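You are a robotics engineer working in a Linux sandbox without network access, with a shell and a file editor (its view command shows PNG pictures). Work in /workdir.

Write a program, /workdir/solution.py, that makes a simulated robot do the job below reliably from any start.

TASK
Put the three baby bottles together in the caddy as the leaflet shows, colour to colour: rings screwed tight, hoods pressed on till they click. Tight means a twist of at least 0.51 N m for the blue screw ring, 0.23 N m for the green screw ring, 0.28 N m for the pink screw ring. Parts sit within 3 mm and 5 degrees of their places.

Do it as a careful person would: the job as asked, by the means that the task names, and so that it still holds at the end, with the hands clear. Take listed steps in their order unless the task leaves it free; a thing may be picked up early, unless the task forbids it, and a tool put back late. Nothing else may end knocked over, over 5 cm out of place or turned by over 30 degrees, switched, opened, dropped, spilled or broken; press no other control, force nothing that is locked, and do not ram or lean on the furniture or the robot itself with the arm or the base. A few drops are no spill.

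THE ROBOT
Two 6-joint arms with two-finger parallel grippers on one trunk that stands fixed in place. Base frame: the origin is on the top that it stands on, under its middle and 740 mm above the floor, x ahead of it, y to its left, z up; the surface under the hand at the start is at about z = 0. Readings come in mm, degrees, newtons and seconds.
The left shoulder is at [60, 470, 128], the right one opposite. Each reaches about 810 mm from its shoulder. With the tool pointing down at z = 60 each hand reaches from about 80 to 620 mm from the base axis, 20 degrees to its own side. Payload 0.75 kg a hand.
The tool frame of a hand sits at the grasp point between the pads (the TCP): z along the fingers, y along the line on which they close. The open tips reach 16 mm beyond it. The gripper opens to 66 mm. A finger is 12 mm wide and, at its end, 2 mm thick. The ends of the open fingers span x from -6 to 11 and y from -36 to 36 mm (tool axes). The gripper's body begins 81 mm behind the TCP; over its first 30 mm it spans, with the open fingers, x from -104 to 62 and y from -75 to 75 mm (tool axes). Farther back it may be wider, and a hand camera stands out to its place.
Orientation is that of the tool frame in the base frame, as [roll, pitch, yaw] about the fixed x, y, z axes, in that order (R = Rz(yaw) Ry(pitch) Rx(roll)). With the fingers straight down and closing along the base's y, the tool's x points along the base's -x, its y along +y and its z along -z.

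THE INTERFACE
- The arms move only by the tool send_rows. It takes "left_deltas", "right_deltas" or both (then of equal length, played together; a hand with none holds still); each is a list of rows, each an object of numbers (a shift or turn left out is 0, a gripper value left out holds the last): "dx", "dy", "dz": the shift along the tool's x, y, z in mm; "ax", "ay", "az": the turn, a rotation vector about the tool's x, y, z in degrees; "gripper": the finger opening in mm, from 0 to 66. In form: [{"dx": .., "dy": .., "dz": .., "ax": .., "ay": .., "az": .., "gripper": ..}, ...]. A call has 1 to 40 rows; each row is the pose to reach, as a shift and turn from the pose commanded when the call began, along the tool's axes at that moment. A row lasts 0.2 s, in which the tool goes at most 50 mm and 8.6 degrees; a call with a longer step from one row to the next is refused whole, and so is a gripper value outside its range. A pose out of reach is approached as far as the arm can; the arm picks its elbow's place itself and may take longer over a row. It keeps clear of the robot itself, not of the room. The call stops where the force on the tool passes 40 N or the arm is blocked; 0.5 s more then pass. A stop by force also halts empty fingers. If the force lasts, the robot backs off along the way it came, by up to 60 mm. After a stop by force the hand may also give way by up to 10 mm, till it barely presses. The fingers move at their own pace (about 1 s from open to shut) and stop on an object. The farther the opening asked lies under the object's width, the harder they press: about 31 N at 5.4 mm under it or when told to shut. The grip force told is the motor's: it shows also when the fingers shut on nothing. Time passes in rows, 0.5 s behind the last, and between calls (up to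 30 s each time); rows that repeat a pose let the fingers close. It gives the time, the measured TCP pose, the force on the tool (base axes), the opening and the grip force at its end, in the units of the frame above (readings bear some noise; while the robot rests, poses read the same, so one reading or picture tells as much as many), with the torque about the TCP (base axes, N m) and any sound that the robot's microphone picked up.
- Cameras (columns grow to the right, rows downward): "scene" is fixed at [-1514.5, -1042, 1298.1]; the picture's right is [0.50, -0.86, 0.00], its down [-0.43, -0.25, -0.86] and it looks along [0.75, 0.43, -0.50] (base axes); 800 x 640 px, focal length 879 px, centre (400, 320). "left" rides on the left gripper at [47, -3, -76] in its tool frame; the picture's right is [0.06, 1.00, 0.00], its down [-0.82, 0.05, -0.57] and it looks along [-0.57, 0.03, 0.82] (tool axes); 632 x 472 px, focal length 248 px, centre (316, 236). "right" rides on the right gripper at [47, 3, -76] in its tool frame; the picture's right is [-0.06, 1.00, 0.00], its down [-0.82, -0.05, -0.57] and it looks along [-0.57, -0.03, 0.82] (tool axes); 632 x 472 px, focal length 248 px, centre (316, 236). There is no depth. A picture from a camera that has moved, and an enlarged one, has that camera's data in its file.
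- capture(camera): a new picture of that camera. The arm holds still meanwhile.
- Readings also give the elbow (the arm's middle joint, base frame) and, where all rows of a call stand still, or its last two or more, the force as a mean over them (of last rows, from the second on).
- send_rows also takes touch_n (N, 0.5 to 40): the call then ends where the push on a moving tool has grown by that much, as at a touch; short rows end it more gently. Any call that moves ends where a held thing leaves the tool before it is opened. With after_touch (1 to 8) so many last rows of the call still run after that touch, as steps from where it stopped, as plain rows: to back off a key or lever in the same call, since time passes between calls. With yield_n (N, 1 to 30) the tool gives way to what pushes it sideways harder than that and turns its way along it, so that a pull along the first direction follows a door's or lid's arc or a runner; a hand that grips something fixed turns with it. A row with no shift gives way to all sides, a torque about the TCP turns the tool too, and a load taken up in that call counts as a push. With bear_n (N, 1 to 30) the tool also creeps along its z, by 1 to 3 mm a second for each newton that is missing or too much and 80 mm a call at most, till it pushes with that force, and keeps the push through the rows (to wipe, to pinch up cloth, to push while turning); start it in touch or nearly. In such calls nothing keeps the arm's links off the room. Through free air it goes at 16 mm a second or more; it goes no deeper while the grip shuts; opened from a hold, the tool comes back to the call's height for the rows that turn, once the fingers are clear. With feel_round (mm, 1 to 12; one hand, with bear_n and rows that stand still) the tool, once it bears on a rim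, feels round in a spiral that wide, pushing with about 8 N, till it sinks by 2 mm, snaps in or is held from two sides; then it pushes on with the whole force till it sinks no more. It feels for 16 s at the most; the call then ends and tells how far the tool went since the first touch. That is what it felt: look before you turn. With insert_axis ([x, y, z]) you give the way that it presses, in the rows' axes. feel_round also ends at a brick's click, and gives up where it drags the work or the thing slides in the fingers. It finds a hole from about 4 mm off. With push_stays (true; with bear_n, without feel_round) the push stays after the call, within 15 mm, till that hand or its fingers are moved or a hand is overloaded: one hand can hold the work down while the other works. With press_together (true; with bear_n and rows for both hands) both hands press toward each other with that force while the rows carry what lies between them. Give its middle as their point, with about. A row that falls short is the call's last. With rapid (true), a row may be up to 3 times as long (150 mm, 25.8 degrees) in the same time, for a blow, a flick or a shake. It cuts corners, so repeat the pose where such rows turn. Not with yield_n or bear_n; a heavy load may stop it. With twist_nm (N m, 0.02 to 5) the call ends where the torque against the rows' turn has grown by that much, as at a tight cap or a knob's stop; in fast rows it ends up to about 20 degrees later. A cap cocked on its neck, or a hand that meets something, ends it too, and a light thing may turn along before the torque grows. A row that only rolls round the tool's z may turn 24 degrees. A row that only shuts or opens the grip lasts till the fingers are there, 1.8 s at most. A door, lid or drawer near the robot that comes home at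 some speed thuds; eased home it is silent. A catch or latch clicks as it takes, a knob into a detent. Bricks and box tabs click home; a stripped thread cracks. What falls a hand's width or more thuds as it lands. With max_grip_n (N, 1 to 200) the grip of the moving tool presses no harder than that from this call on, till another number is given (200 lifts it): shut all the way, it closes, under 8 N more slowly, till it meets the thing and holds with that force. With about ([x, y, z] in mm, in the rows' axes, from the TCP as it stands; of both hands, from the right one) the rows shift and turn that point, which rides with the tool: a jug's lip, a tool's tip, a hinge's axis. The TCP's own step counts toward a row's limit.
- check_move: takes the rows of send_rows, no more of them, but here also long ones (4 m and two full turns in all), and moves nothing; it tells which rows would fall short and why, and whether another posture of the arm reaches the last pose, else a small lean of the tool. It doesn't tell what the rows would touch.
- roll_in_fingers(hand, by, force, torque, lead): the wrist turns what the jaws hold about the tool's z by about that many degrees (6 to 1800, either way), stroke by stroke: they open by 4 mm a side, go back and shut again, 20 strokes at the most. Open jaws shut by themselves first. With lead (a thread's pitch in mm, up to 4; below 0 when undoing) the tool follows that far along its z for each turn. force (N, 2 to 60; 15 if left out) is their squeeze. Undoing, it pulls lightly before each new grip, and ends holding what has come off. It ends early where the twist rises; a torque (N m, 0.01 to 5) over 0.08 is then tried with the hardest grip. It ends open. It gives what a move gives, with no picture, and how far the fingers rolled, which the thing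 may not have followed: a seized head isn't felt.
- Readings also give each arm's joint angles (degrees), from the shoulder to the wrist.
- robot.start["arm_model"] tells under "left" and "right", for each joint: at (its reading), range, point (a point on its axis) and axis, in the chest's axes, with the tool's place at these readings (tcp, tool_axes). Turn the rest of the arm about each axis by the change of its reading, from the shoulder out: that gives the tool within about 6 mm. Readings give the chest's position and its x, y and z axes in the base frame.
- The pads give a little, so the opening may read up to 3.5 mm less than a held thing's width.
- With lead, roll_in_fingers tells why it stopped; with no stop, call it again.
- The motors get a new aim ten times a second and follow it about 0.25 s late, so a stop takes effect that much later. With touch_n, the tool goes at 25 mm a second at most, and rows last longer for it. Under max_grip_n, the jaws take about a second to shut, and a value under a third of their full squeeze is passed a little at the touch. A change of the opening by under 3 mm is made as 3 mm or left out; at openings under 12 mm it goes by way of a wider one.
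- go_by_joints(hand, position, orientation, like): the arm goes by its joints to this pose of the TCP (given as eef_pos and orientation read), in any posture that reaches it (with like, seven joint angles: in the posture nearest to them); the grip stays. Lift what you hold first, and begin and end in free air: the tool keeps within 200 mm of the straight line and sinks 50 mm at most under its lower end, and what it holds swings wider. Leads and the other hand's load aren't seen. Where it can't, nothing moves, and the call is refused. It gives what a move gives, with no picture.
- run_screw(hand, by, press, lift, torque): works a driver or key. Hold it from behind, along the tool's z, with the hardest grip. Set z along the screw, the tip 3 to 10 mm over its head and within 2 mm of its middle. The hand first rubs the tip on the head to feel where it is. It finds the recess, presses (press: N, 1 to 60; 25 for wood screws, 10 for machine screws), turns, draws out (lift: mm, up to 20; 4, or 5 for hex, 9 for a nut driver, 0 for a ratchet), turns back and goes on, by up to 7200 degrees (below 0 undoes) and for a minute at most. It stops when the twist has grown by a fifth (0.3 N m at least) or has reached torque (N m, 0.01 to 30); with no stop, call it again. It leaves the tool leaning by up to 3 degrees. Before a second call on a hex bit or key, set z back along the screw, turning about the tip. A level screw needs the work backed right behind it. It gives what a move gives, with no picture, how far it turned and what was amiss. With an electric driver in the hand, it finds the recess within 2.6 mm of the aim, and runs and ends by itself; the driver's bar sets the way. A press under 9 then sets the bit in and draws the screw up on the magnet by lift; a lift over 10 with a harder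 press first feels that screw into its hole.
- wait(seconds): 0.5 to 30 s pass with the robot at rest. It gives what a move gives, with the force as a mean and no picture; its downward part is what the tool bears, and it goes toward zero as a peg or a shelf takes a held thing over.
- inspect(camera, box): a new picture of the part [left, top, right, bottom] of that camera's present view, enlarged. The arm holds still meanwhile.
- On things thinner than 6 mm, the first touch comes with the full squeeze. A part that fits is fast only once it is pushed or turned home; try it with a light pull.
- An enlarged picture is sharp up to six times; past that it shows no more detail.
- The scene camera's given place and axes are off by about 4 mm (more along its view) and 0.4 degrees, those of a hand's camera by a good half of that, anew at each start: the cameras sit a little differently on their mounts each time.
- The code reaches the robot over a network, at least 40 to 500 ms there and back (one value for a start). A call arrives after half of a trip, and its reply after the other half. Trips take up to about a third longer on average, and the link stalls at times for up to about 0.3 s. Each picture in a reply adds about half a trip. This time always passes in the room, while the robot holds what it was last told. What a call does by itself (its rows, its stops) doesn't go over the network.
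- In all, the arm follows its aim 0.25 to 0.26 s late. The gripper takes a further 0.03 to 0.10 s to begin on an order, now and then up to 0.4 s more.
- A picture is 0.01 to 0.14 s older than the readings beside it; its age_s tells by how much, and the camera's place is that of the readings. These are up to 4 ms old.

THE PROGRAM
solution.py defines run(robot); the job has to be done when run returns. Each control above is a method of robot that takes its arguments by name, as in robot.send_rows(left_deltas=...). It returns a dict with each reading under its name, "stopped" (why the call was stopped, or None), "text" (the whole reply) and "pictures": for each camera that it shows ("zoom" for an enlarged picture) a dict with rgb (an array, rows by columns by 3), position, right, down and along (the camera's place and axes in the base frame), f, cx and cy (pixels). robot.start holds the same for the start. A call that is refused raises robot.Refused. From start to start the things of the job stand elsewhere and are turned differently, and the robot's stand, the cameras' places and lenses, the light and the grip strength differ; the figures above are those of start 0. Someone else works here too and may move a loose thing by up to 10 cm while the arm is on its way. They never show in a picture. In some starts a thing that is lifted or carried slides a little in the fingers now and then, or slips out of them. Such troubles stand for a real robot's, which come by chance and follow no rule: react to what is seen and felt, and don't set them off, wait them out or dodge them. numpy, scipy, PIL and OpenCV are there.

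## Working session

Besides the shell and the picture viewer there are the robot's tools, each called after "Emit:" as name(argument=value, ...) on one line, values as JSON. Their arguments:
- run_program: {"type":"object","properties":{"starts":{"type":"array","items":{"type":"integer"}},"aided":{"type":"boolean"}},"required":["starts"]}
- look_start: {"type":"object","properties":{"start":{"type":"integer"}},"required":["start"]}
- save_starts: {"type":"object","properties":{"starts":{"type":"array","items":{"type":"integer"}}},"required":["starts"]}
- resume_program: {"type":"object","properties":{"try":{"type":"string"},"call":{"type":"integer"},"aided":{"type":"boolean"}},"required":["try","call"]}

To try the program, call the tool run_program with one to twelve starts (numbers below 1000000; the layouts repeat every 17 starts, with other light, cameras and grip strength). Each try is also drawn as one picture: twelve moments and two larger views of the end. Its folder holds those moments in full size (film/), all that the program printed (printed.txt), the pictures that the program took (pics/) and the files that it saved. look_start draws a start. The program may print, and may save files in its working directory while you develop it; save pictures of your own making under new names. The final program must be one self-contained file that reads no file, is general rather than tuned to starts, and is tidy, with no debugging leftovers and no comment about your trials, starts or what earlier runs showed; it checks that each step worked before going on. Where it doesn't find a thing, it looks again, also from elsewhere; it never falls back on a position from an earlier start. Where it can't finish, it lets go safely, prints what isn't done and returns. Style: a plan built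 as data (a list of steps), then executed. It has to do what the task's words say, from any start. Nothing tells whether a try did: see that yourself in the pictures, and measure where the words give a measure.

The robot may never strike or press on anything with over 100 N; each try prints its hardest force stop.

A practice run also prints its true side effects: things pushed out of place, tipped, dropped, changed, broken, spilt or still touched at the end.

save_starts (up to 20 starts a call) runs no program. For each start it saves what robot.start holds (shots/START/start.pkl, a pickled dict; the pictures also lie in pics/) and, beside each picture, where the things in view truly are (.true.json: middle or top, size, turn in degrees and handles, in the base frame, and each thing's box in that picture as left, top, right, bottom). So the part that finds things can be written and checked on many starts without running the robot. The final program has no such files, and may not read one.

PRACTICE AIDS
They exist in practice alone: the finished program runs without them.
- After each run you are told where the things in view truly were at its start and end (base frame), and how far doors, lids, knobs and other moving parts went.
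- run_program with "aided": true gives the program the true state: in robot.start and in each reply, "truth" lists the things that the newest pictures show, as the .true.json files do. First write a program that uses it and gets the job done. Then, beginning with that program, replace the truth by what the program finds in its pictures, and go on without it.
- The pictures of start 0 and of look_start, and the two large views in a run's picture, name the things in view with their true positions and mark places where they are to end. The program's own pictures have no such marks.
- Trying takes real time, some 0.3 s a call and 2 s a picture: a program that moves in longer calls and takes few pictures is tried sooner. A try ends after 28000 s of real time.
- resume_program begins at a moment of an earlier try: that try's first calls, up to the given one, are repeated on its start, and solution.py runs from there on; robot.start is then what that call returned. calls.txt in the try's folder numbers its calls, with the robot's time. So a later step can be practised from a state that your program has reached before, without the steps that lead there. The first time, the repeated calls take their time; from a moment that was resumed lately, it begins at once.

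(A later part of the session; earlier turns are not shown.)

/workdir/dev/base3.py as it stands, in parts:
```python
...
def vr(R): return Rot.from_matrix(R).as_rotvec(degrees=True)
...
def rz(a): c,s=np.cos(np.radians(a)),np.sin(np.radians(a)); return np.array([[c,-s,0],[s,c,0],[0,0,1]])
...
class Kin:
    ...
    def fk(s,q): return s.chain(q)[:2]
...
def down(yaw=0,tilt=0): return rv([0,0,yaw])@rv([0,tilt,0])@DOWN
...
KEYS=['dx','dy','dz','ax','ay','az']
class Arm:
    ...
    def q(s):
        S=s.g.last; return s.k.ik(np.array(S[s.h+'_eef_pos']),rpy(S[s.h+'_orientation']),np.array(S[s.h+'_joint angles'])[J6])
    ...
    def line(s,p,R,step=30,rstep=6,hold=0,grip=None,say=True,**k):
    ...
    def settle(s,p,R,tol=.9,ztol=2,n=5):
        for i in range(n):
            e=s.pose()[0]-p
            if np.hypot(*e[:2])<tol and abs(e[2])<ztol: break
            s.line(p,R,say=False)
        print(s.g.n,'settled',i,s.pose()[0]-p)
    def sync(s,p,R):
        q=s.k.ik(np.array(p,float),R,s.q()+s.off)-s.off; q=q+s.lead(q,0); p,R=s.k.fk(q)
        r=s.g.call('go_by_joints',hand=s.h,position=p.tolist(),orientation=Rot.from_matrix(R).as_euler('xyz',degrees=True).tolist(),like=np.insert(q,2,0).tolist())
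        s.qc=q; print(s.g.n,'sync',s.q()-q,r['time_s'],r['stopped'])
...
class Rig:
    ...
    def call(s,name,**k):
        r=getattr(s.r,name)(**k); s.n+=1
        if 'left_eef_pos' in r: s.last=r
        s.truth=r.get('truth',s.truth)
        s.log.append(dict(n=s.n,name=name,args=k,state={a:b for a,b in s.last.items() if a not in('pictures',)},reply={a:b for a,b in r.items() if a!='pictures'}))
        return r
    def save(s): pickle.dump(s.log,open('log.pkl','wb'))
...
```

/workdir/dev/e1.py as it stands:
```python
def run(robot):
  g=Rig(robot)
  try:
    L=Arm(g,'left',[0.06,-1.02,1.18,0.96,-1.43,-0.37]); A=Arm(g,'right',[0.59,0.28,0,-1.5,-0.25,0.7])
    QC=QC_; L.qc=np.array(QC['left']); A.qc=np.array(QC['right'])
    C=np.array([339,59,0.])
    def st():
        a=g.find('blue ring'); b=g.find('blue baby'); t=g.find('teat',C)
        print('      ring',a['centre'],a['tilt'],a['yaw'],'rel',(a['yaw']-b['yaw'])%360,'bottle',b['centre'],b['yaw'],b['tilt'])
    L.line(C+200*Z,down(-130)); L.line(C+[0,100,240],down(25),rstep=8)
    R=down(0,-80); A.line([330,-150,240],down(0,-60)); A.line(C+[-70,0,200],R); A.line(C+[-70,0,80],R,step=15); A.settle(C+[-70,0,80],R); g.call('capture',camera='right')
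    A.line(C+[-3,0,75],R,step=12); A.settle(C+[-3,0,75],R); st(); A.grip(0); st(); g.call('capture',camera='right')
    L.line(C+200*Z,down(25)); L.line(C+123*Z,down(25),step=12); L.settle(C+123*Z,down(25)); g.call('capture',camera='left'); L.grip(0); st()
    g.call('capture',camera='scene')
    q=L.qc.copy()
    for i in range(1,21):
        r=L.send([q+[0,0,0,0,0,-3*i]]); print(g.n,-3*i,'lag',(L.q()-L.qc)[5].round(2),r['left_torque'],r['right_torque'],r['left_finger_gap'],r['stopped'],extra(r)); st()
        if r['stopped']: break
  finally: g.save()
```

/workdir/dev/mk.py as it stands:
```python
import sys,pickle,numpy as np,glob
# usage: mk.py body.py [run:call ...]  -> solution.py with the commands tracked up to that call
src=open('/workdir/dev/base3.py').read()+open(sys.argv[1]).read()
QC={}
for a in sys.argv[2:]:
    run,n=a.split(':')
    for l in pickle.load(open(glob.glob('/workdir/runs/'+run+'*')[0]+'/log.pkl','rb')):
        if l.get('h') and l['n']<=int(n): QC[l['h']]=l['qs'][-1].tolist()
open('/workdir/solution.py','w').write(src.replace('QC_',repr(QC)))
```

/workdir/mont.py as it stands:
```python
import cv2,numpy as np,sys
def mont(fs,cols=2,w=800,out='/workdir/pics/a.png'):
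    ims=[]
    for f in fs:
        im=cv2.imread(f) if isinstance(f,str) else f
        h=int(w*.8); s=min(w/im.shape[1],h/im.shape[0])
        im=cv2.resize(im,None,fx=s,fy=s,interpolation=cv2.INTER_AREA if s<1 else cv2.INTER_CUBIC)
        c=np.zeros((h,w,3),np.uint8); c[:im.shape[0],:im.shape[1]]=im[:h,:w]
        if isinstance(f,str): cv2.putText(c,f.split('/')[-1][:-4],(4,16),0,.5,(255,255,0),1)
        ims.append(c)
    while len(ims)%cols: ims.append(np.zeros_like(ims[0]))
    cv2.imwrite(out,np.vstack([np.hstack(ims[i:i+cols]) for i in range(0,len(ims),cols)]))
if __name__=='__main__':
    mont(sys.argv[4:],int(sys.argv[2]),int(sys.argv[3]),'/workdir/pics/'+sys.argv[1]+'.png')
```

View /workdir/pics/a.png

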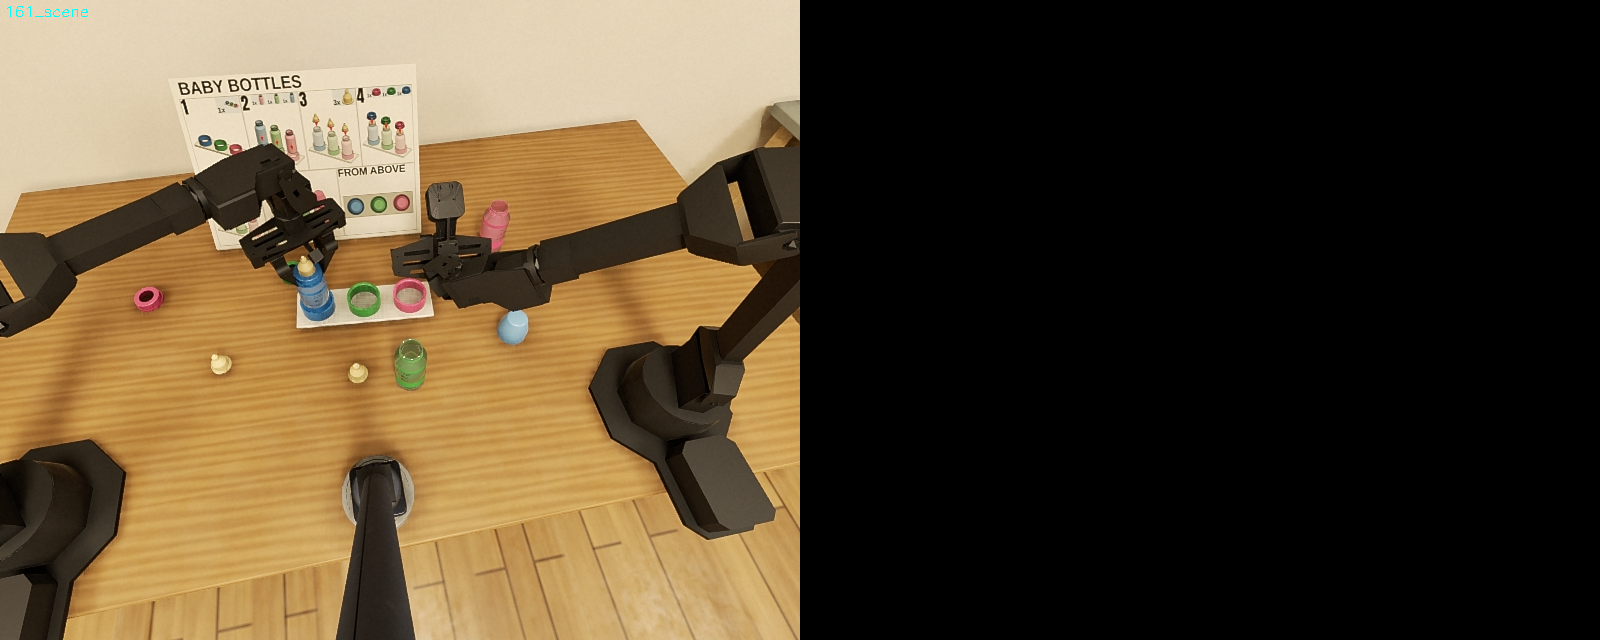

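```bash
cd /workdir; cat > dev/e2.py <<'E'
def run(robot):
  g=Rig(robot)
  try:
    L=Arm(g,'left'); A=Arm(g,'right')
    L.sync([250,620,300],down()); A.sync([330,-330,240],down())
    def chk(poses,tag):
        p0,R0=A.k.fk(A.qc)
        rows=[dict(zip(KEYS,map(float,np.r_[R0.T@(p-p0),vr(R0.T@R)]))) for p,R in poses]
        r=g.call('check_move',right_deltas=rows); print(tag,r['text'].replace('\n',' | ')[:700])
    for z in (20,110,200):
        for a,b in (([330,-100],[0,0]),([100,-300],[0,0])):
            a=np.r_[a,z].astype(float); b=np.r_[b,z].astype(float)
            chk([(a+(b-a)*i/39,down(60)) for i in range(40)],f'down {a}')
    for z in (75,200):
        for x in (250,300,350,400,450):
            chk([(np.array([x,-330+10*i,z]),down(0,-80)) for i in range(40)],f'horiz {x} {z}')
  finally: g.save()
E
python3 dev/mk.py dev/e2.py
```

```text
(no output)
```

Emit:
run_program(starts=[14], aided=true)

```text
start 14: the program ran to its end; ended at 7 s after 18 calls; force stops 0; side effects: none; picture: runs/017_start14/film.png
truly, at the start (base frame, mm): bottle caddy middle [332.0, -25.0, 17.0], turned -94.0 degrees; blue baby bottle middle [330.0, -273.0, 53.0], turned 10.0 degrees; bottle teat middle [256.0, 233.0, 20.0], turned -163.0 degrees; green baby bottle middle [176.0, -80.0, 53.0], turned -137.0 degrees; bottle teat middle [197.0, 5.0, 20.0], turned 69.0 degrees; pink baby bottle middle [435.0, -298.0, 53.0], turned -64.0 degrees; bottle teat middle [230.0, 109.0, 20.0], turned -54.0 degrees; blue screw ring middle [397.0, 216.0, 8.0], turned 137.0 degrees; blue bottle hood middle [229.0, -277.0, 26.0], turned -165.0 degrees; green screw ring middle [432.0, 102.0, 8.0], turned 38.0 degrees; green bottle hood middle [364.0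, -540.0, 26.0], turned -125.0 degrees; pink screw ring middle [418.0, 372.0, 8.0], turned -166.0 degrees; pink bottle hood middle [346.0, -369.0, 26.0], turned 48.0 degrees; baby bottle leaflet middle [602.0, 36.0, 133.0], turned -94.0 degrees
truly, at the end (base frame, mm): bottle caddy middle [332.0, -25.0, 17.0], turned -94.0 degrees; blue baby bottle middle [330.0, -273.0, 53.0], turned 10.0 degrees; bottle teat middle [256.0, 233.0, 20.0], turned -163.0 degrees; green baby bottle middle [176.0, -80.0, 53.0], turned -137.0 degrees; bottle teat middle [197.0, 5.0, 20.0], turned 69.0 degrees; pink baby bottle middle [435.0, -298.0, 53.0], turned -64.0 degrees; bottle teat middle [230.0, 109.0, 20.0], turned -54.0 degrees; blue screw ring middle [397.0, 216.0, 8.0], turned 137.0 degrees; blue bottle hood middle [229.0, -277.0, 26.0], turned -165.0 degrees; green screw ring middle [432.0, 102.0, 8.0], turned 38.0 degrees; green bottle hood middle [364.0, -540.0, 26.0], turned -125.0 degrees; pink screw ring middle [418.0, 372.0, 8.0], turned -166.0 degrees; pink bottle hood middle [346.0, -369.0, 26.0], turned 48.0 degrees
8, 39, 40 (row 22: the arm would meet the robot's body; short by 8.0 mm and 0.0 degrees; no clear posture reaches the last pose from here)
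down [ 100. -300.  200.] right hand would fall short: row 2, 3, 4, 5, 6, 7, 8, 9, 10, 11, 12, 13, 14, 15, 16, 17, 18, 19, 20, 21, 22, 23, 24, 25, 26, 27, 28, 29, 30, 31, 32, 33, 34, 35, 36, 37, 38, 39, 40 (row 2: the arm would meet the robot's body; short by 7.0 mm and 0.0 degrees; no clear posture reaches the last pose from here)
horiz 250 75 right hand would fall short: row 1, 2, 3, 4, 5, 6, 7, 8, 9, 10, 11, 12, 13, 14, 15, 16, 17, 18, 19, 20, 21, 22, 23, 24, 25, 26, 27, 28, 29, 30, 31, 32, 33, 34, 35, 36, 37, 38, 39, 40 (row 1: the arm would meet the robot's body; short by 45.0 mm and 19.0 degrees; no clear posture reaches the last pose from here)
horiz 300 75 right hand would fall short: row 7, 8, 9, 10, 11, 12, 13, 14, 15, 16, 17, 18, 19, 20, 21, 22, 23, 24, 25, 26, 27, 28, 29, 30, 31, 32, 33, 34, 35, 36, 37, 38, 39, 40 (row 7: the arm would meet the robot's body; short by 13.0 mm and 0.0 degrees; no clear posture reaches the last pose from here)
horiz 350 75 right hand would fall short: row 27, 28, 29, 30, 31, 32, 33, 34, 35, 36, 37, 38, 39, 40 (row 27: the arm would meet the robot's body; short by 4.0 mm and 0.0 degrees; no clear posture reaches the last pose from here; it does with the tool turned by [0.0, 30.0, 0.0] degrees about the base axes)
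horiz 400 75 every row is in reach
horiz 450 75 every row is in reach
horiz 250 200 right hand would fall short: row 1, 2, 3, 4, 5, 6, 7, 8, 9, 10, 11, 12, 13, 14, 15, 16, 17, 18, 19, 20, 21, 22, 23, 24, 25, 26, 27, 28, 29, 30, 31, 32, 33, 34, 35, 36, 37, 38, 39, 40 (row 1: the arm would meet the robot's body; short by 22.0 mm and 19.0 degrees; no clear posture reaches the last pose from here)
horiz 300 200 right hand would fall short: row 7, 8, 9, 10, 11, 12, 13, 14, 15, 16, 17, 18, 19, 20, 21, 22, 23, 24, 25, 26, 27, 28, 29, 30, 31, 32, 33, 34, 35, 36, 37, 38, 39, 40 (row 7: the arm would meet the robot's body; short by 13.0 mm and 0.0 degrees; no clear posture reaches the last pose from here)
horiz 350 200 right hand would fall short: row 27, 28, 29, 30, 31, 32, 33, 34, 35, 36, 37, 38, 39, 40 (row 27: the arm would meet the robot's body; short by 5.0 mm and 0.0 degrees; no clear posture reaches the last pose from here; it does with the tool turned by [4.0, 21.0, 21.0] degrees about the base axes)
horiz 400 200 every row is in reach
horiz 450 200 every row is in reach
```

```bash
cd /workdir; cat runs/017_start14/printed.txt | cut -c1-420; cat runs/017_start14/calls.txt | tail -3
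```

```text
1 sync [ 0.25  1.55 -0.28  0.08 -0.19  0.27] 2.6 None
2 sync [ 0.2   1.75 -0.22  0.14 -0.06  0.1 ] 3.8 None
down [ 330. -100.   20.] right hand would fall short: row 22, 23, 24, 25, 26, 27, 28, 29, 30, 31, 32, 33, 34, 35, 36, 37, 38, 39, 40 (row 22: the arm would meet the robot's body; short by 8.0 mm and 0.0 degrees; no clear posture reaches the last pose from here)
down [ 100. -300.   20.] right hand would fall short: row 2, 3, 4, 5, 6, 7, 8, 9, 10, 11, 12, 13, 14, 15, 16, 17, 18, 19, 20, 21, 22, 23, 24, 25, 26, 27, 28, 29, 30, 31, 32, 33, 34, 35, 36, 37, 38, 39, 40 (row 2: the arm would meet the robot's body; short by 8.0 mm and 0.0 degrees; no clear posture reaches the last pose from here)
down [ 330. -100.  110.] right hand would fall short: row 22, 23, 24, 25, 26, 27, 28, 29, 30, 31, 32, 33, 34, 35, 36, 37, 38, 39, 40 (row 22: the arm would meet the robot's body; short by 8.0 mm and 0.0 degrees; no clear posture reaches the last pose from here)
down [ 100. -300.  110.] right hand would fall short: row 2, 3, 4, 5, 6, 7, 8, 9, 10, 11, 12, 13, 14, 15, 16, 17, 18, 19, 20, 21, 22, 23, 24, 25, 26, 27, 28, 29, 30, 31, 32, 33, 34, 35, 36, 37, 38, 39, 40 (row 2: the arm would meet the robot's body; short by 8.0 mm and 0.0 degrees; no clear posture reaches the last pose from here)
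down [ 330. -100.  200.] right hand would fall short: row 22, 23, 24, 25, 26, 27, 28, 29, 30, 31, 32, 33, 34, 35, 36, 37, 38, 39, 40 (row 22: the arm would meet the robot's body; short by 8.0 mm and 0.0 degrees; no clear posture reaches the last pose from here)
down [ 100. -300.  200.] right hand would fall short: row 2, 3, 4, 5, 6, 7, 8, 9, 10, 11, 12, 13, 14, 15, 16, 17, 18, 19, 20, 21, 22, 23, 24, 25, 26, 27, 28, 29, 30, 31, 32, 33, 34, 35, 36, 37, 38, 39, 40 (row 2: the arm would meet the robot's body; short by 7.0 mm and 0.0 degrees; no clear posture reaches the last pose from here)
horiz 250 75 right hand would fall short: row 1, 2, 3, 4, 5, 6, 7, 8, 9, 10, 11, 12, 13, 14, 15, 16, 17, 18, 19, 20, 21, 22, 23, 24, 25, 26, 27, 28, 29, 30, 31, 32, 33, 34, 35, 36, 37, 38, 39, 40 (row 1: the arm would meet the robot's body; short by 45.0 mm and 19.0 degrees; no clear posture reaches the last pose from here)
horiz 300 75 right hand would fall short: row 7, 8, 9, 10, 11, 12, 13, 14, 15, 16, 17, 18, 19, 20, 21, 22, 23, 24, 25, 26, 27, 28, 29, 30, 31, 32, 33, 34, 35, 36, 37, 38, 39, 40 (row 7: the arm would meet the robot's body; short by 13.0 mm and 0.0 degrees; no clear posture reaches the last pose from here)
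horiz 350 75 right hand would fall short: row 27, 28, 29, 30, 31, 32, 33, 34, 35, 36, 37, 38, 39, 40 (row 27: the arm would meet the robot's body; short by 4.0 mm and 0.0 degrees; no clear posture reaches the last pose from here; it does with the tool turned by [0.0, 30.0, 0.0] degrees about the base axes)
horiz 400 75 every row is in reach
horiz 450 75 every row is in reach
horiz 250 200 right hand would fall short: row 1, 2, 3, 4, 5, 6, 7, 8, 9, 10, 11, 12, 13, 14, 15, 16, 17, 18, 19, 20, 21, 22, 23, 24, 25, 26, 27, 28, 29, 30, 31, 32, 33, 34, 35, 36, 37, 38, 39, 40 (row 1: the arm would meet the robot's body; short by 22.0 mm and 19.0 degrees; no clear posture reaches the last pose from here)
horiz 300 200 right hand would fall short: row 7, 8, 9, 10, 11, 12, 13, 14, 15, 16, 17, 18, 19, 20, 21, 22, 23, 24, 25, 26, 27, 28, 29, 30, 31, 32, 33, 34, 35, 36, 37, 38, 39, 40 (row 7: the arm would meet the robot's body; short by 13.0 mm and 0.0 degrees; no clear posture reaches the last pose from here)
horiz 350 200 right hand would fall short: row 27, 28, 29, 30, 31, 32, 33, 34, 35, 36, 37, 38, 39, 40 (row 27: the arm would meet the robot's body; short by 5.0 mm and 0.0 degrees; no clear posture reaches the last pose from here; it does with the tool turned by [4.0, 21.0, 21.0] degrees about the base axes)
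horiz 400 200 every row is in reach
horiz 450 200 every row is in reach
16 6.4 s check_move
17 6.6 s check_move
18 6.9 s check_move
```

```bash
cd /workdir; cat > dev/e2.py <<'E'
import re
def run(robot):
  g=Rig(robot)
  try:
    L=Arm(g,'left'); A=Arm(g,'right')
    L.sync([250,720,300],down()); A.sync([330,-330,240],down())
    def chk(poses):
        p0,R0=A.k.fk(A.qc)
        rows=[dict(zip(KEYS,map(float,np.r_[R0.T@(p-p0),vr(R0.T@R)]))) for p,R in poses]
        t=g.call('check_move',right_deltas=rows)['text']
        m=re.search(r'\(row (\d+): ([^;]*); short by ([\d.]+) mm and ([\d.]+)',t)
        if not m: return 'ok'
        i=int(m[1])-1; p,R=poses[i]
        return f"{i} tcp {p.round()} wrist {(p-199.8*R[:,2]).round()} {m[2][-16:]} {m[3]} {m[4]}"
    for name,R,z,x0 in (('down60',down(60),60,280),('down-90',down(-30),60,280),('tilt to mast 45',down(180,-45)@rz(180),60,250),('horiz',down(0,-80),75,470),('along y',down(90,-60),75,280)):
        print(name)
        for y in range(-480,161,40):
            print('  ',chk([(np.array([x0-8.*i,y,z]),R) for i in range(40)]))
  finally: g.save()
E
python3 dev/mk.py dev/e2.py
```

```text
(no output)
```

Emit:
run_program(starts=[14], aided=true)

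```text
start 14: the program ran to its end; ended at 20 s after 87 calls; force stops 0; side effects: none; picture: runs/018_start14/film.png
truly, at the start (base frame, mm): bottle caddy middle [332.0, -25.0, 17.0], turned -94.0 degrees; blue baby bottle middle [330.0, -273.0, 53.0], turned 10.0 degrees; bottle teat middle [256.0, 233.0, 20.0], turned -163.0 degrees; green baby bottle middle [176.0, -80.0, 53.0], turned -137.0 degrees; bottle teat middle [197.0, 5.0, 20.0], turned 69.0 degrees; pink baby bottle middle [435.0, -298.0, 53.0], turned -64.0 degrees; bottle teat middle [230.0, 109.0, 20.0], turned -54.0 degrees; blue screw ring middle [397.0, 216.0, 8.0], turned 137.0 degrees; blue bottle hood middle [229.0, -277.0, 26.0], turned -165.0 degrees; green screw ring middle [432.0, 102.0, 8.0], turned 38.0 degrees; green bottle hood middle [364.0, -540.0, 26.0], turned -125.0 degrees; pink screw ring middle [418.0, 372.0, 8.0], turned -166.0 degrees; pink bottle hood middle [346.0, -369.0, 26.0], turned 48.0 degrees; baby bottle leaflet middle [602.0, 36.0, 133.0], turned -94.0 degrees
truly, at the end (base frame, mm): bottle caddy middle [332.0, -25.0, 17.0], turned -94.0 degrees; blue baby bottle middle [330.0, -273.0, 53.0], turned 10.0 degrees; bottle teat middle [256.0, 233.0, 20.0], turned -163.0 degrees; green baby bottle middle [176.0, -80.0, 53.0], turned -137.0 degrees; bottle teat middle [197.0, 5.0, 20.0], turned 69.0 degrees; pink baby bottle middle [435.0, -298.0, 53.0], turned -64.0 degrees; bottle teat middle [230.0, 109.0, 20.0], turned -54.0 degrees; blue screw ring middle [397.0, 216.0, 8.0], turned 137.0 degrees; blue bottle hood middle [229.0, -277.0, 26.0], turned -165.0 degrees; green screw ring middle [432.0, 102.0, 8.0], turned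 38.0 degrees; green bottle hood middle [364.0, -540.0, 26.0], turned -125.0 degrees; pink screw ring middle [418.0, 372.0, 8.0], turned -166.0 degrees; pink bottle hood middle [346.0, -369.0, 26.0], turned 48.0 degrees
] wrist [ 201. -400.  110.] at the shoulder) 9.0 1.0
   17 tcp [ 334. -360.   75.] wrist [ 137. -360.  110.] at the shoulder) 9.0 0.0
   23 tcp [ 286. -320.   75.] wrist [  89. -320.  110.] the robot's body 7.0 0.0
   22 tcp [ 294. -280.   75.] wrist [  97. -280.  110.] the robot's body 8.0 0.0
   21 tcp [ 302. -240.   75.] wrist [ 105. -240.  110.] the robot's body 9.0 0.0
   19 tcp [ 318. -200.   75.] wrist [ 121. -200.  110.] the robot's body 3.0 0.0
   18 tcp [ 326. -160.   75.] wrist [ 129. -160.  110.] the robot's body 4.0 0.0
   17 tcp [ 334. -120.   75.] wrist [ 137. -120.  110.] the robot's body 5.0 0.0
   16 tcp [342. -80.  75.] wrist [145. -80. 110.] the robot's body 6.0 0.0
   15 tcp [350. -40.  75.] wrist [153. -40. 110.] the robot's body 8.0 0.0
   14 tcp [358.   0.  75.] wrist [161.   0. 110.] the robot's body 10.0 0.0
   12 tcp [374.  40.  75.] wrist [177.  40. 110.] the robot's body 3.0 0.0
   11 tcp [382.  80.  75.] wrist [185.  80. 110.] the robot's body 4.0 0.0
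   0 tcp [470. 120.  75.] wrist [273. 120. 110.] at the shoulder) 30.0 4.0
   0 tcp [470. 160.  75.] wrist [273. 160. 110.] at the shoulder) 69.0 10.0
along y
   8 tcp [ 216. -480.   75.] wrist [ 216. -653.  175.] the robot's body 9.0 0.0
   7 tcp [ 224. -440.   75.] wrist [ 224. -613.  175.] the robot's body 8.0 0.0
   7 tcp [ 224. -400.   75.] wrist [ 224. -573.  175.] the robot's body 5.0 0.0
   8 tcp [ 216. -360.   75.] wrist [ 216. -533.  175.] the robot's body 10.0 0.0
   12 tcp [ 184. -320.   75.] wrist [ 184. -493.  175.] the robot's body 8.0 0.0
   17 tcp [ 144. -280.   75.] wrist [ 144. -453.  175.] the robot's body 6.0 0.0
   26 tcp [  72. -240.   75.] wrist [  72. -413.  175.] the robot's body 9.0 0.0
   25 tcp [  80. -200.   75.] wrist [  80. -373.  175.] the robot's body 4.0 0.0
   24 tcp [  88. -160.   75.] wrist [  88. -333.  175.] the robot's body 5.0 0.0
   23 tcp [  96. -120.   75.] wrist [  96. -293.  175.] the robot's body 6.0 0.0
   22 tcp [104. -80.  75.] wrist [ 104. -253.  175.] the robot's body 8.0 0.0
   21 tcp [112. -40.  75.] wrist [ 112. -213.  175.] the robot's body 9.0 0.0
   20 tcp [120.   0.  75.] wrist [ 120. -173.  175.] the robot's body 10.0 0.0
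   18 tcp [136.  40.  75.] wrist [ 136. -133.  175.] the robot's body 3.0 0.0
   17 tcp [144.  80.  75.] wrist [144. -93. 175.] the robot's body 5.0 0.0
   16 tcp [152. 120.  75.] wrist [152. -53. 175.] the robot's body 7.0 0.0
   15 tcp [160. 160.  75.] wrist [160. -13. 175.] the robot's body 8.0 0.0
```

```bash
cd /workdir; head -n 60 runs/018_start14/printed.txt | cut -c1-420
```

```text
1 sync [ 0.13  1.83 -0.26  0.04 -0.13  0.24] 2.9 None
2 sync [ 0.21  1.95 -0.52  0.05  0.09  0.21] 4.0 None
down60
   8 tcp [ 216. -480.   60.] wrist [ 216. -480.  260.] the robot's body 4.0 0.0
   8 tcp [ 216. -440.   60.] wrist [ 216. -440.  260.] the robot's body 5.0 0.0
   11 tcp [ 192. -400.   60.] wrist [ 192. -400.  260.] the robot's body 3.0 0.0
   20 tcp [ 120. -360.   60.] wrist [ 120. -360.  260.] the robot's body 4.0 0.0
   24 tcp [  88. -320.   60.] wrist [  88. -320.  260.] the robot's body 8.0 0.0
   23 tcp [  96. -280.   60.] wrist [  96. -280.  260.] the robot's body 9.0 0.0
   21 tcp [ 112. -240.   60.] wrist [ 112. -240.  260.] the robot's body 3.0 0.0
   20 tcp [ 120. -200.   60.] wrist [ 120. -200.  260.] the robot's body 4.0 0.0
   19 tcp [ 128. -160.   60.] wrist [ 128. -160.  260.] the robot's body 5.0 0.0
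   18 tcp [ 136. -120.   60.] wrist [ 136. -120.  260.] the robot's body 7.0 0.0
   17 tcp [144. -80.  60.] wrist [144. -80. 260.] the robot's body 8.0 0.0
   16 tcp [152. -40.  60.] wrist [152. -40. 260.] the robot's body 8.0 0.0
   14 tcp [168.   0.  60.] wrist [168.   0. 260.] the robot's body 3.0 0.0
   13 tcp [176.  40.  60.] wrist [176.  40. 260.] the robot's body 4.0 0.0
   12 tcp [184.  80.  60.] wrist [184.  80. 260.] the robot's body 5.0 0.0
   0 tcp [280. 120.  60.] wrist [280. 120. 260.] arm is stretched 50.0 6.0
   0 tcp [280. 160.  60.] wrist [280. 160. 260.] arm is stretched 101.0 12.0
down-90
   10 tcp [ 200. -480.   60.] wrist [ 200. -480.  260.] the robot's body 9.0 0.0
   10 tcp [ 200. -440.   60.] wrist [ 200. -440.  260.] the robot's body 9.0 0.0
   10 tcp [ 200. -400.   60.] wrist [ 200. -400.  260.] the robot's body 9.0 0.0
   12 tcp [ 184. -360.   60.] wrist [ 184. -360.  260.] the robot's body 7.0 0.0
   21 tcp [ 112. -320.   60.] wrist [ 112. -320.  260.] the robot's body 5.0 0.0
   23 tcp [  96. -280.   60.] wrist [  96. -280.  260.] the robot's body 9.0 0.0
   22 tcp [ 104. -240.   60.] wrist [ 104. -240.  260.] the robot's body 10.0 0.0
   20 tcp [ 120. -200.   60.] wrist [ 120. -200.  260.] the robot's body 4.0 0.0
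   19 tcp [ 128. -160.   60.] wrist [ 128. -160.  260.] the robot's body 5.0 0.0
   18 tcp [ 136. -120.   60.] wrist [ 136. -120.  260.] the robot's body 7.0 0.0
   17 tcp [144. -80.  60.] wrist [144. -80. 260.] the robot's body 8.0 0.0
   16 tcp [152. -40.  60.] wrist [152. -40. 260.] the robot's body 8.0 0.0
   15 tcp [160.   0.  60.] wrist [160.   0. 260.] the robot's body 9.0 0.0
   13 tcp [176.  40.  60.] wrist [176.  40. 260.] the robot's body 4.0 0.0
   12 tcp [184.  80.  60.] wrist [184.  80. 260.] the robot's body 5.0 0.0
   0 tcp [280. 120.  60.] wrist [280. 120. 260.] arm is stretched 52.0 3.0
   0 tcp [280. 160.  60.] wrist [280. 160. 260.] arm is stretched 101.0 5.0
tilt to mast 45
   9 tcp [ 178. -480.   60.] wrist [ 319. -480.  201.] the robot's body 9.0 0.0
   9 tcp [ 178. -440.   60.] wrist [ 319. -440.  201.] the robot's body 9.0 0.0
   9 tcp [ 178. -400.   60.] wrist [ 319. -400.  201.] the robot's body 9.0 0.0
   11 tcp [ 162. -360.   60.] wrist [ 303. -360.  201.] the robot's body 7.0 0.0
   21 tcp [  82. -320.   60.] wrist [ 223. -320.  201.] the robot's body 10.0 0.0
   37 tcp [ -46. -280.   60.] wrist [  95. -280.  201.] the robot's body 11.0 0.0
   36 tcp [ -38. -240.   60.] wrist [ 103. -240.  201.] the robot's body 12.0 0.0
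   34 tcp [ -22. -200.   60.] wrist [ 119. -200.  201.] the robot's body 4.0 0.0
   33 tcp [ -14. -160.   60.] wrist [ 127. -160.  201.] the robot's body 6.0 0.0
   32 tcp [  -6. -120.   60.] wrist [ 135. -120.  201.] the robot's body 8.0 0.0
   27 tcp [ 34. -80.  60.] wrist [175. -80. 201.] the robot's body 7.0 0.0
   24 tcp [ 58. -40.  60.] wrist [199. -40. 201.] the robot's body 7.0 0.0
   25 tcp [50.  0. 60.] wrist [191.  -0. 201.] the robot's body 4.0 0.0
   0 tcp [250.  40.  60.] wrist [391.  40. 201.] at the shoulder) 9.0 1.0
   0 tcp [250.  80.  60.] wrist [391.  80. 201.] at the shoulder) 57.0 6.0
   0 tcp [250. 120.  60.] wrist [391. 120. 201.] arm is stretched 103.0 9.0
   0 tcp [250. 160.  60.] wrist [391. 160. 201.] arm is stretched 148.0 13.0
horiz
   0 tcp [ 470. -480.   75.] wrist [ 273. -480.  110.] rom this posture 86.0 26.0
   0 tcp [ 470. -440.   75.] wrist [ 273. -440.  110.] rom this posture 82.0 26.0
   9 tcp [ 398. -400.   75.] wrist [ 201. -400.  110.] at the shoulder) 9.0 1.0
```

```bash
cd /workdir; python3 - <<'E'
s=open('dev/e1.py').read()
s=s.replace("R=down(0,-80); A.line([330,-150,240],down(0,-60)); A.line(C+[-70,0,200],R); A.line(C+[-70,0,80],R,step=15); A.settle(C+[-70,0,80],R)","R=down(120,-80); u=rz(120)@[1,0,0]; A.line([400,-200,240],down(80,-50)); A.line(C-60*u+200*Z,R); A.line(C-60*u+85*Z,R,step=15); A.settle(C-60*u+85*Z,R)")
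s=s.replace("C+[-3,0,75]","C-3*u+75*Z").replace("down(25)","down(140)").replace("C+[0,100,240],down(140),rstep=8)","C+[0,150,240],down(-140)); L.line(C+[0,150,240],down(-20),rstep=8); L.line(C+[0,150,240],down(100),rstep=8)").replace("down(140)","down(122)").replace("range(1,21)","range(1,28)")
open('dev/e1.py','w').write(s)
E
python3 dev/mk.py dev/e1.py 013:65 015:39
```

```text
(no output)
```

Emit:
resume_program(try="runs/015_start14", call=104, aided=true)

```text
start 14: the program ran to its end; ended at 223 s after 52 calls; force stops 0; side effects: bb blue is still touched; bb ring blue is still touched; picture: runs/019_start14/film.png
truly, at the start (base frame, mm): bottle caddy middle [332.0, -25.0, 17.0], turned -94.0 degrees; blue baby bottle middle [330.0, -273.0, 53.0], turned 10.0 degrees; bottle teat middle [256.0, 233.0, 20.0], turned -163.0 degrees; green baby bottle middle [176.0, -80.0, 53.0], turned -137.0 degrees; bottle teat middle [197.0, 5.0, 20.0], turned 69.0 degrees; pink baby bottle middle [435.0, -298.0, 53.0], turned -64.0 degrees; bottle teat middle [230.0, 109.0, 20.0], turned -54.0 degrees; blue screw ring middle [397.0, 216.0, 8.0], turned 137.0 degrees; blue bottle hood middle [229.0, -277.0, 26.0], turned -165.0 degrees; green screw ring middle [432.0, 102.0, 8.0], turned 38.0 degrees; green bottle hood middle [364.0, -540.0, 26.0], turned -125.0 degrees; pink screw ring middle [418.0, 372.0, 8.0], turned -166.0 degrees; pink bottle hood middle [346.0, -369.0, 26.0], turned 48.0 degrees; baby bottle leaflet middle [602.0, 36.0, 133.0], turned -94.0 degrees
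truly, at the end (base frame, mm): bottle caddy middle [333.0, -28.0, 17.0], turned -95.0 degrees; blue baby bottle middle [337.0, 58.0, 69.0], turned -110.0 degrees; bottle teat middle [256.0, 233.0, 20.0], turned -163.0 degrees; green baby bottle middle [176.0, -80.0, 53.0], turned -137.0 degrees; bottle teat middle [197.0, 5.0, 20.0], turned 69.0 degrees; pink baby bottle middle [435.0, -298.0, 53.0], turned -64.0 degrees; bottle teat middle [335.0, 60.0, 139.0], turned 180.0 degrees; blue screw ring middle [335.0, 59.0, 119.0], turned -175.0 degrees; blue bottle hood middle [229.0, -277.0, 26.0], turned -165.0 degrees; green screw ring middle [432.0, 102.0, 8.0], turned 38.0 degrees; green bottle hood middle [364.0, -540.0, 26.0], turned -125.0 degrees; pink screw ring middle [418.0, 372.0, 8.0], turned -166.0 degrees; pink bottle hood middle [346.0, -369.0, 26.0], turned 48.0 degrees; baby bottle leaflet middle [602.0, 36.0, 133.0], turned -94.0 degrees
3.0, 59.0, 70.0] -100.0 2
37 -36 lag -1.24 [0.11, 0.08, 0.43] [0.1, 0.2, -0.48] 46.4 None 
      ring [342.0, 60.0, 120.0] 2 -167.0 rel 297.0 bottle [343.0, 58.0, 71.0] -104.0 2
38 -39 lag -0.08 [0.12, -0.01, 0.74] [0.17, 0.29, -0.51] 46.4 None 
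      ring [342.0, 59.0, 120.0] 2 -168.0 rel 297.0 bottle [343.0, 58.0, 71.0] -105.0 2
39 -42 lag -0.16 [-0.5, -0.4, 0.65] [0.1, 0.2, -0.6] 46.4 None 
      ring [342.0, 59.0, 121.0] 2 -171.0 rel 297.0 bottle [342.0, 58.0, 71.0] -108.0 2
40 -45 lag -0.02 [-0.45, -0.43, 0.72] [0.16, 0.32, -0.49] 46.7 None 
      ring [341.0, 59.0, 120.0] 2 -173.0 rel 297.0 bottle [342.0, 57.0, 71.0] -110.0 2
41 -48 lag 0.14 [-0.23, -0.09, 0.85] [0.19, 0.26, -0.72] 46.7 None 
      ring [341.0, 59.0, 120.0] 2 -174.0 rel 297.0 bottle [342.0, 57.0, 71.0] -111.0 2
42 -51 lag 0.08 [-0.19, -0.29, 0.77] [0.12, 0.21, -0.76] 46.7 None 
      ring [341.0, 59.0, 120.0] 2 -175.0 rel 296.0 bottle [342.0, 57.0, 71.0] -111.0 2
43 -54 lag -0.04 [-0.03, -0.13, 0.4] [0.23, 0.18, -0.46] 46.7 None 
      ring [341.0, 58.0, 120.0] 2 -176.0 rel 295.0 bottle [342.0, 57.0, 71.0] -111.0 2
44 -57 lag -1.62 [-0.2, -0.08, 0.34] [0.17, 0.13, -0.28] 45.4 None 
      ring [340.0, 58.0, 120.0] 2 -175.0 rel 296.0 bottle [342.0, 57.0, 70.0] -111.0 2
45 -60 lag -1.6 [-0.17, -0.04, 0.38] [0.12, 0.09, -0.39] 45.1 None 
      ring [340.0, 58.0, 120.0] 3 -175.0 rel 296.0 bottle [341.0, 57.0, 70.0] -111.0 3
46 -63 lag -0.72 [-0.19, -0.03, 0.5] [0.14, 0.08, -0.48] 44.8 None 
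      ring [340.0, 58.0, 120.0] 3 -175.0 rel 296.0 bottle [341.0, 57.0, 70.0] -111.0 3
47 -66 lag -0.37 [-0.21, -0.02, 0.61] [0.15, 0.06, -0.6] 44.5 None 
      ring [339.0, 58.0, 120.0] 3 -175.0 rel 296.0 bottle [341.0, 57.0, 70.0] -111.0 3
48 -69 lag 0.03 [0.19, 0.04, 0.74] [0.46, 0.2, -0.41] 44.2 None 
      ring [339.0, 58.0, 120.0] 3 -175.0 rel 296.0 bottle [341.0, 57.0, 70.0] -111.0 3
49 -72 lag -2.66 [-0.11, -0.33, 0.11] [0.15, -0.08, -0.16] 41.6 None 
      ring [338.0, 58.0, 119.0] 3 -175.0 rel 296.0 bottle [340.0, 57.0, 69.0] -111.0 3
50 -75 lag -2.41 [0.16, 0.14, 0.15] [0.07, -0.16, -0.21] 40.3 None 
      ring [336.0, 59.0, 119.0] 3 -175.0 rel 296.0 bottle [338.0, 57.0, 69.0] -111.0 3
51 -78 lag -1.89 [0.13, 0.23, 0.24] [0.13, -0.17, -0.38] 39.7 None 
      ring [336.0, 59.0, 119.0] 3 -175.0 rel 296.0 bottle [338.0, 57.0, 69.0] -111.0 3
52 -81 lag -1.58 [0.15, -0.02, 0.33] [0.06, -0.16, -0.36] 39.0 None 
      ring [335.0, 59.0, 119.0] 3 -175.0 rel 295.0 bottle [337.0, 58.0, 69.0] -110.0 3
```

```bash
cd /workdir; head -n 48 runs/019_start14/printed.txt | cut -c1-330;  python3 mont.py a 2 800 runs/019_start14/pics/*.png
```

```text
1 l [339.  59. 200.] err [-0.33  0.6  -1.25] [ 0.07 -0.12  0.05] F [-11.3, 15.0, -6.9] [-0.2, -0.23, 0.02]  
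2 l [339. 209. 240.] err [-1.91  0.2  -0.63] [ 0.16  0.02 -0.09] F [9.8, -9.3, 4.3] [-0.3, -0.2, 0.0]  
3 l [339. 209. 240.] err [-0.2   0.18  2.8 ] [-0.17 -0.25 -0.31] F [-6.2, 6.3, -4.8] [0.06, 0.17, 0.0]  
4 l [339. 209. 240.] err [0.41 0.67 1.71] [-0.19 -0.04 -0.5 ] F [3.2, -4.3, 5.4] [0.26, 0.19, 0.01]  
5 r [ 400. -200.  240.] err [-0.55  0.24 -0.36] [-0.39 -0.2  -0.09] F [-10.8, -3.2, -4.4] [-0.06, -0.15, -0.12]  
6 r [369.     7.04 200.  ] err [-0.43 -1.35 -0.9 ] [-0.41 -0.08 -0.11] F [-14.4, -9.0, -1.1] [-0.19, -0.13, -0.18]  
7 r [369.     7.04  85.  ] err [-0.85  0.35 -0.33] [-0.21 -0.17  0.17] F [-9.1, -8.2, 4.6] [-0.01, 0.06, 0.31]  
10 settled 3 [-0.67 -0.44 -0.83]
12 r [340.5  56.4  75. ] err [-0.87 -0.58 -1.52] [-0.17 -0.1   0.24] F [-11.8, -11.4, 4.2] [0.05, -0.01, 0.37]  
13 settled 1 [ 0.03  0.84 -0.82]
      ring [339.0, 59.0, 113.0] 0 -143.0 rel 305.0 bottle [339.0, 59.0, 63.0] -88.0 0
14 grip 47.4 31.6  
      ring [342.0, 61.0, 114.0] 2 -143.0 rel 304.0 bottle [341.0, 60.0, 64.0] -87.0 2
16 l [339.  59. 200.] err [ 1.03 13.37  3.28] [ 0.02  0.06 -2.16] F [-11.4, 16.6, -7.8] [-0.21, -0.24, -0.06]  {'left hand out of reach, approached as far as the arm can': 'row 6 (row 6: joint 6 at its end (1 is at the shoulder); short by 12.0 mm and 2.0 degrees)'}
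17 l [339.  59. 123.] err [ 0.9  12.33  3.21] [ 0.08 -0.02 -2.12] F [2.1, -2.3, 5.4] [0.27, 0.15, -0.03]  
22 settled 4 [ 0.71 11.22  2.34]
24 grip 47.0 31.7  
      ring [342.0, 61.0, 118.0] 1 -143.0 rel 304.0 bottle [342.0, 60.0, 68.0] -87.0 1
26 -3 lag -1.47 [-0.21, -0.26, 0.28] [-0.09, 0.06, -0.15] 47.0 None 
      ring [343.0, 61.0, 119.0] 1 -144.0 rel 304.0 bottle [342.0, 61.0, 69.0] -88.0 1
27 -6 lag -1.34 [-0.2, -0.29, 0.39] [-0.04, 0.08, -0.23] 46.7 None 
      ring [343.0, 61.0, 119.0] 1 -146.0 rel 302.0 bottle [342.0, 60.0, 69.0] -88.0 1
28 -9 lag -0.77 [0.19, 0.29, 0.49] [0.14, 0.24, -0.35] 46.7 None 
      ring [344.0, 61.0, 119.0] 1 -147.0 rel 301.0 bottle [343.0, 60.0, 69.0] -88.0 1
29 -12 lag -0.78 [-0.23, -0.16, 0.55] [0.07, 0.16, -0.31] 46.7 None 
      ring [343.0, 61.0, 119.0] 2 -148.0 rel 301.0 bottle [343.0, 60.0, 70.0] -89.0 2
30 -15 lag -0.72 [-0.29, -0.26, 0.59] [0.05, 0.19, -0.27] 46.4 None 
      ring [343.0, 61.0, 120.0] 2 -150.0 rel 300.0 bottle [343.0, 60.0, 70.0] -90.0 2
31 -18 lag -0.38 [-0.07, -0.19, 0.62] [0.05, 0.24, -0.33] 46.4 None 
      ring [343.0, 61.0, 120.0] 2 -151.0 rel 300.0 bottle [343.0, 60.0, 70.0] -91.0 2
32 -21 lag -0.02 [-0.09, -0.19, 0.68] [0.08, 0.2, -0.41] 46.4 None 
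      ring [343.0, 61.0, 120.0] 2 -153.0 rel 299.0 bottle [343.0, 60.0, 70.0] -92.0 2
33 -24 lag 0.28 [-0.01, -0.12, 0.79] [0.16, 0.28, -0.45] 46.4 None 
      ring [343.0, 61.0, 120.0] 2 -155.0 rel 298.0 bottle [343.0, 60.0, 70.0] -93.0 2
34 -27 lag 0.16 [0.17, 0.04, 0.83] [0.19, 0.29, -0.53] 46.4 None 
      ring [343.0, 61.0, 120.0] 2 -157.0 rel 298.0 bottle [343.0, 60.0, 71.0] -95.0 2
35 -30 lag 0.25 [0.13, -0.05, 0.82] [0.12, 0.33, -0.57] 46.4 None 
      ring [343.0, 61.0, 120.0] 2 -160.0 rel 297.0 bottle [343.0, 59.0, 71.0] -97.0 2
36 -33 lag -0.16 [0.17, 0.04, 0.78] [0.15, 0.29, -0.35] 46.4 None 
      ring [343.0, 60.0, 120.0] 2 -163.0 rel 297.0 bottle [343.0, 59.0, 70.0] -100.0 2
37 -36 lag -1.24 [0.11, 0.08, 0.43] [0.1, 0.2, -0.48] 46.4 None 
      ring [342.0, 60.0, 120.0] 2 -167.0 rel 297.0 bottle [343.0, 58.0, 71.0] -104.0 2
38 -39 lag -0.08 [0.12, -0.01, 0.74] [0.17, 0.29, -0.51] 46.4 None 
      ring [342.0, 59.0, 120.0] 2 -168.0 rel 297.0 bottle [343.0, 58.0, 71.0] -105.0 2
39 -42 lag -0.16 [-0.5, -0.4, 0.65] [0.1, 0.2, -0.6] 46.4 None 
      ring [342.0, 59.0, 121.0] 2 -171.0 rel 297.0 bottle [342.0, 58.0, 71.0] -108.0 2
40 -45 lag -0.02 [-0.45, -0.43, 0.72] [0.16, 0.32, -0.49] 46.7 None 
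      ring [341.0, 59.0, 120.0] 2 -173.0 rel 297.0 bottle [342.0, 57.0, 71.0] -110.0 2
```

View /workdir/pics/a.png

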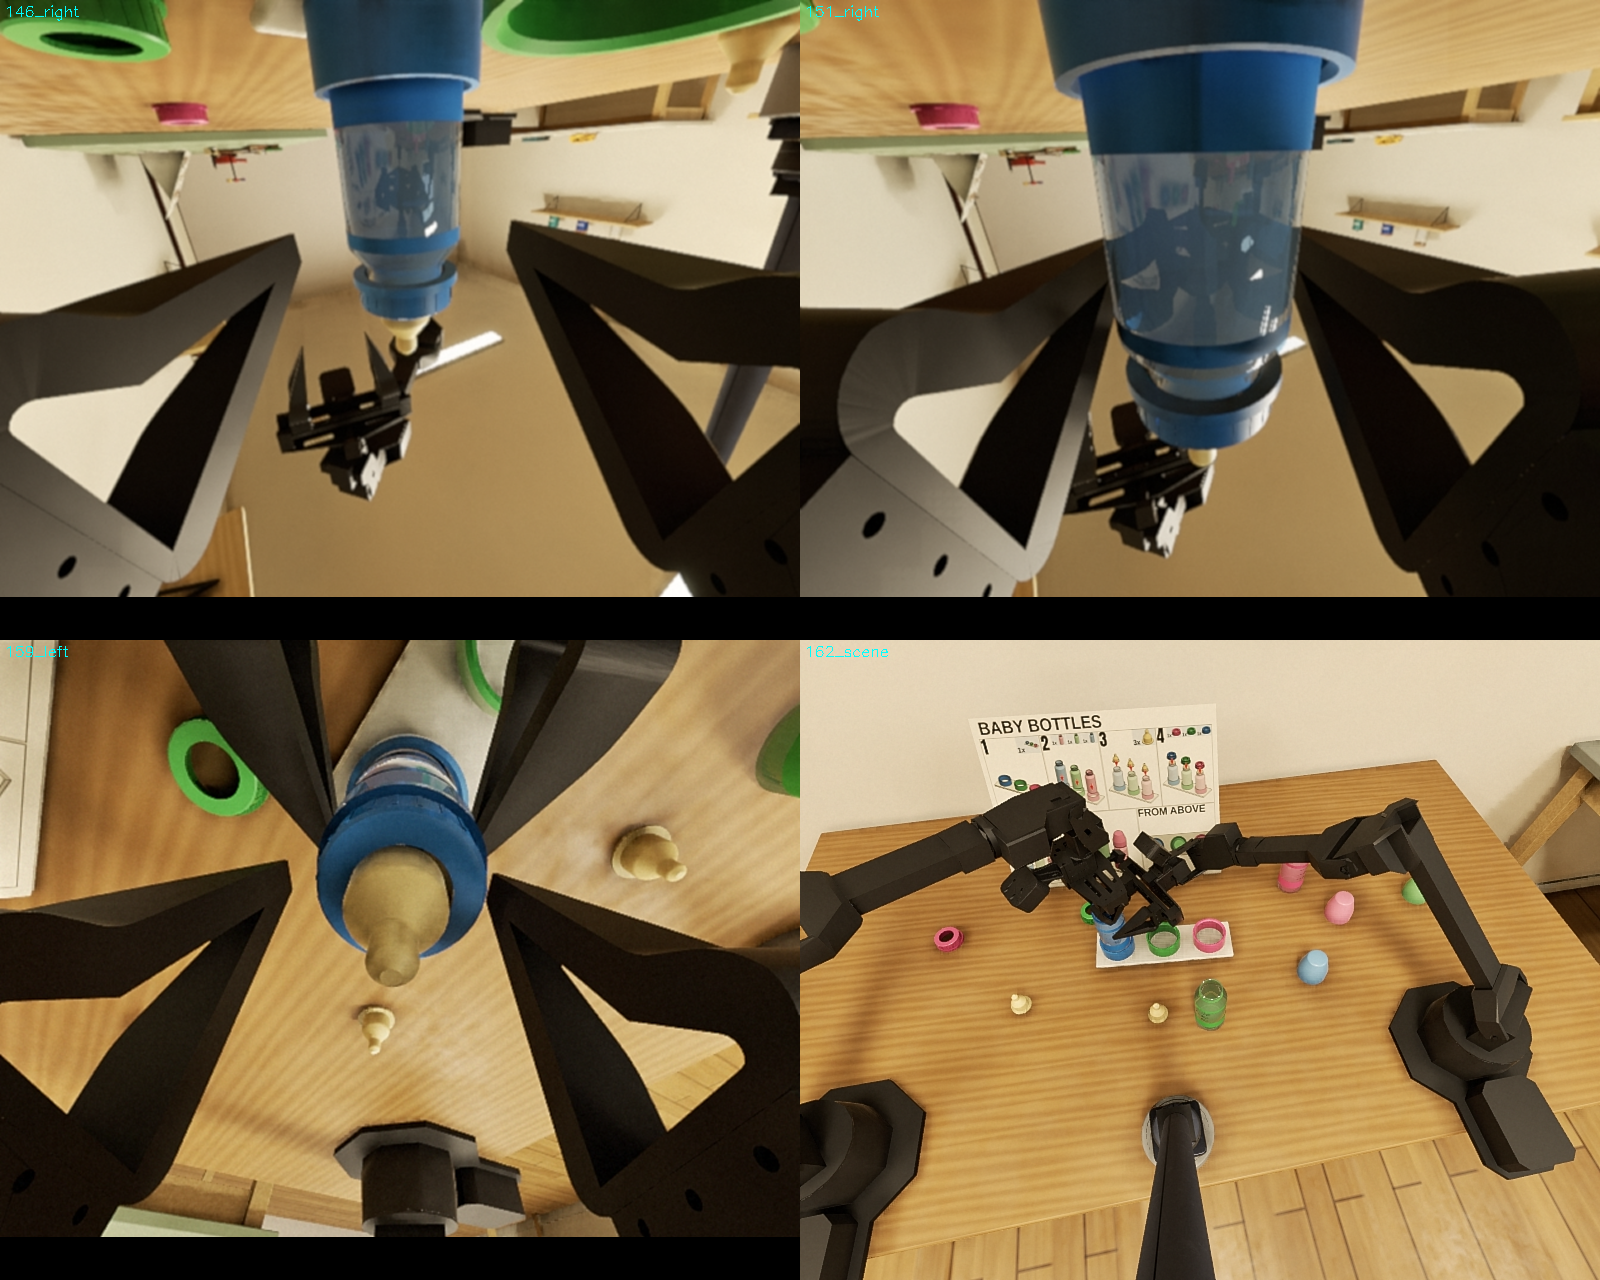

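```bash
cd /workdir; python3 - <<'E'
s=open('dev/e1.py').read()
s=s.replace("down(122)","down(108)").replace("    q=L.qc.copy()","    L.line(C+113*Z,down(108)); st(); q=L.qc.copy()").replace("range(1,28)","range(1,22)").replace("-3*i","-2.5*i")
s=s.replace("r['left_finger_gap'],","r['left_finger_gap'],A.q()-A.qc,")
open('dev/e1.py','w').write(s)
E
python3 dev/mk.py dev/e1.py 013:65 015:39
```

```text
(no output)
```

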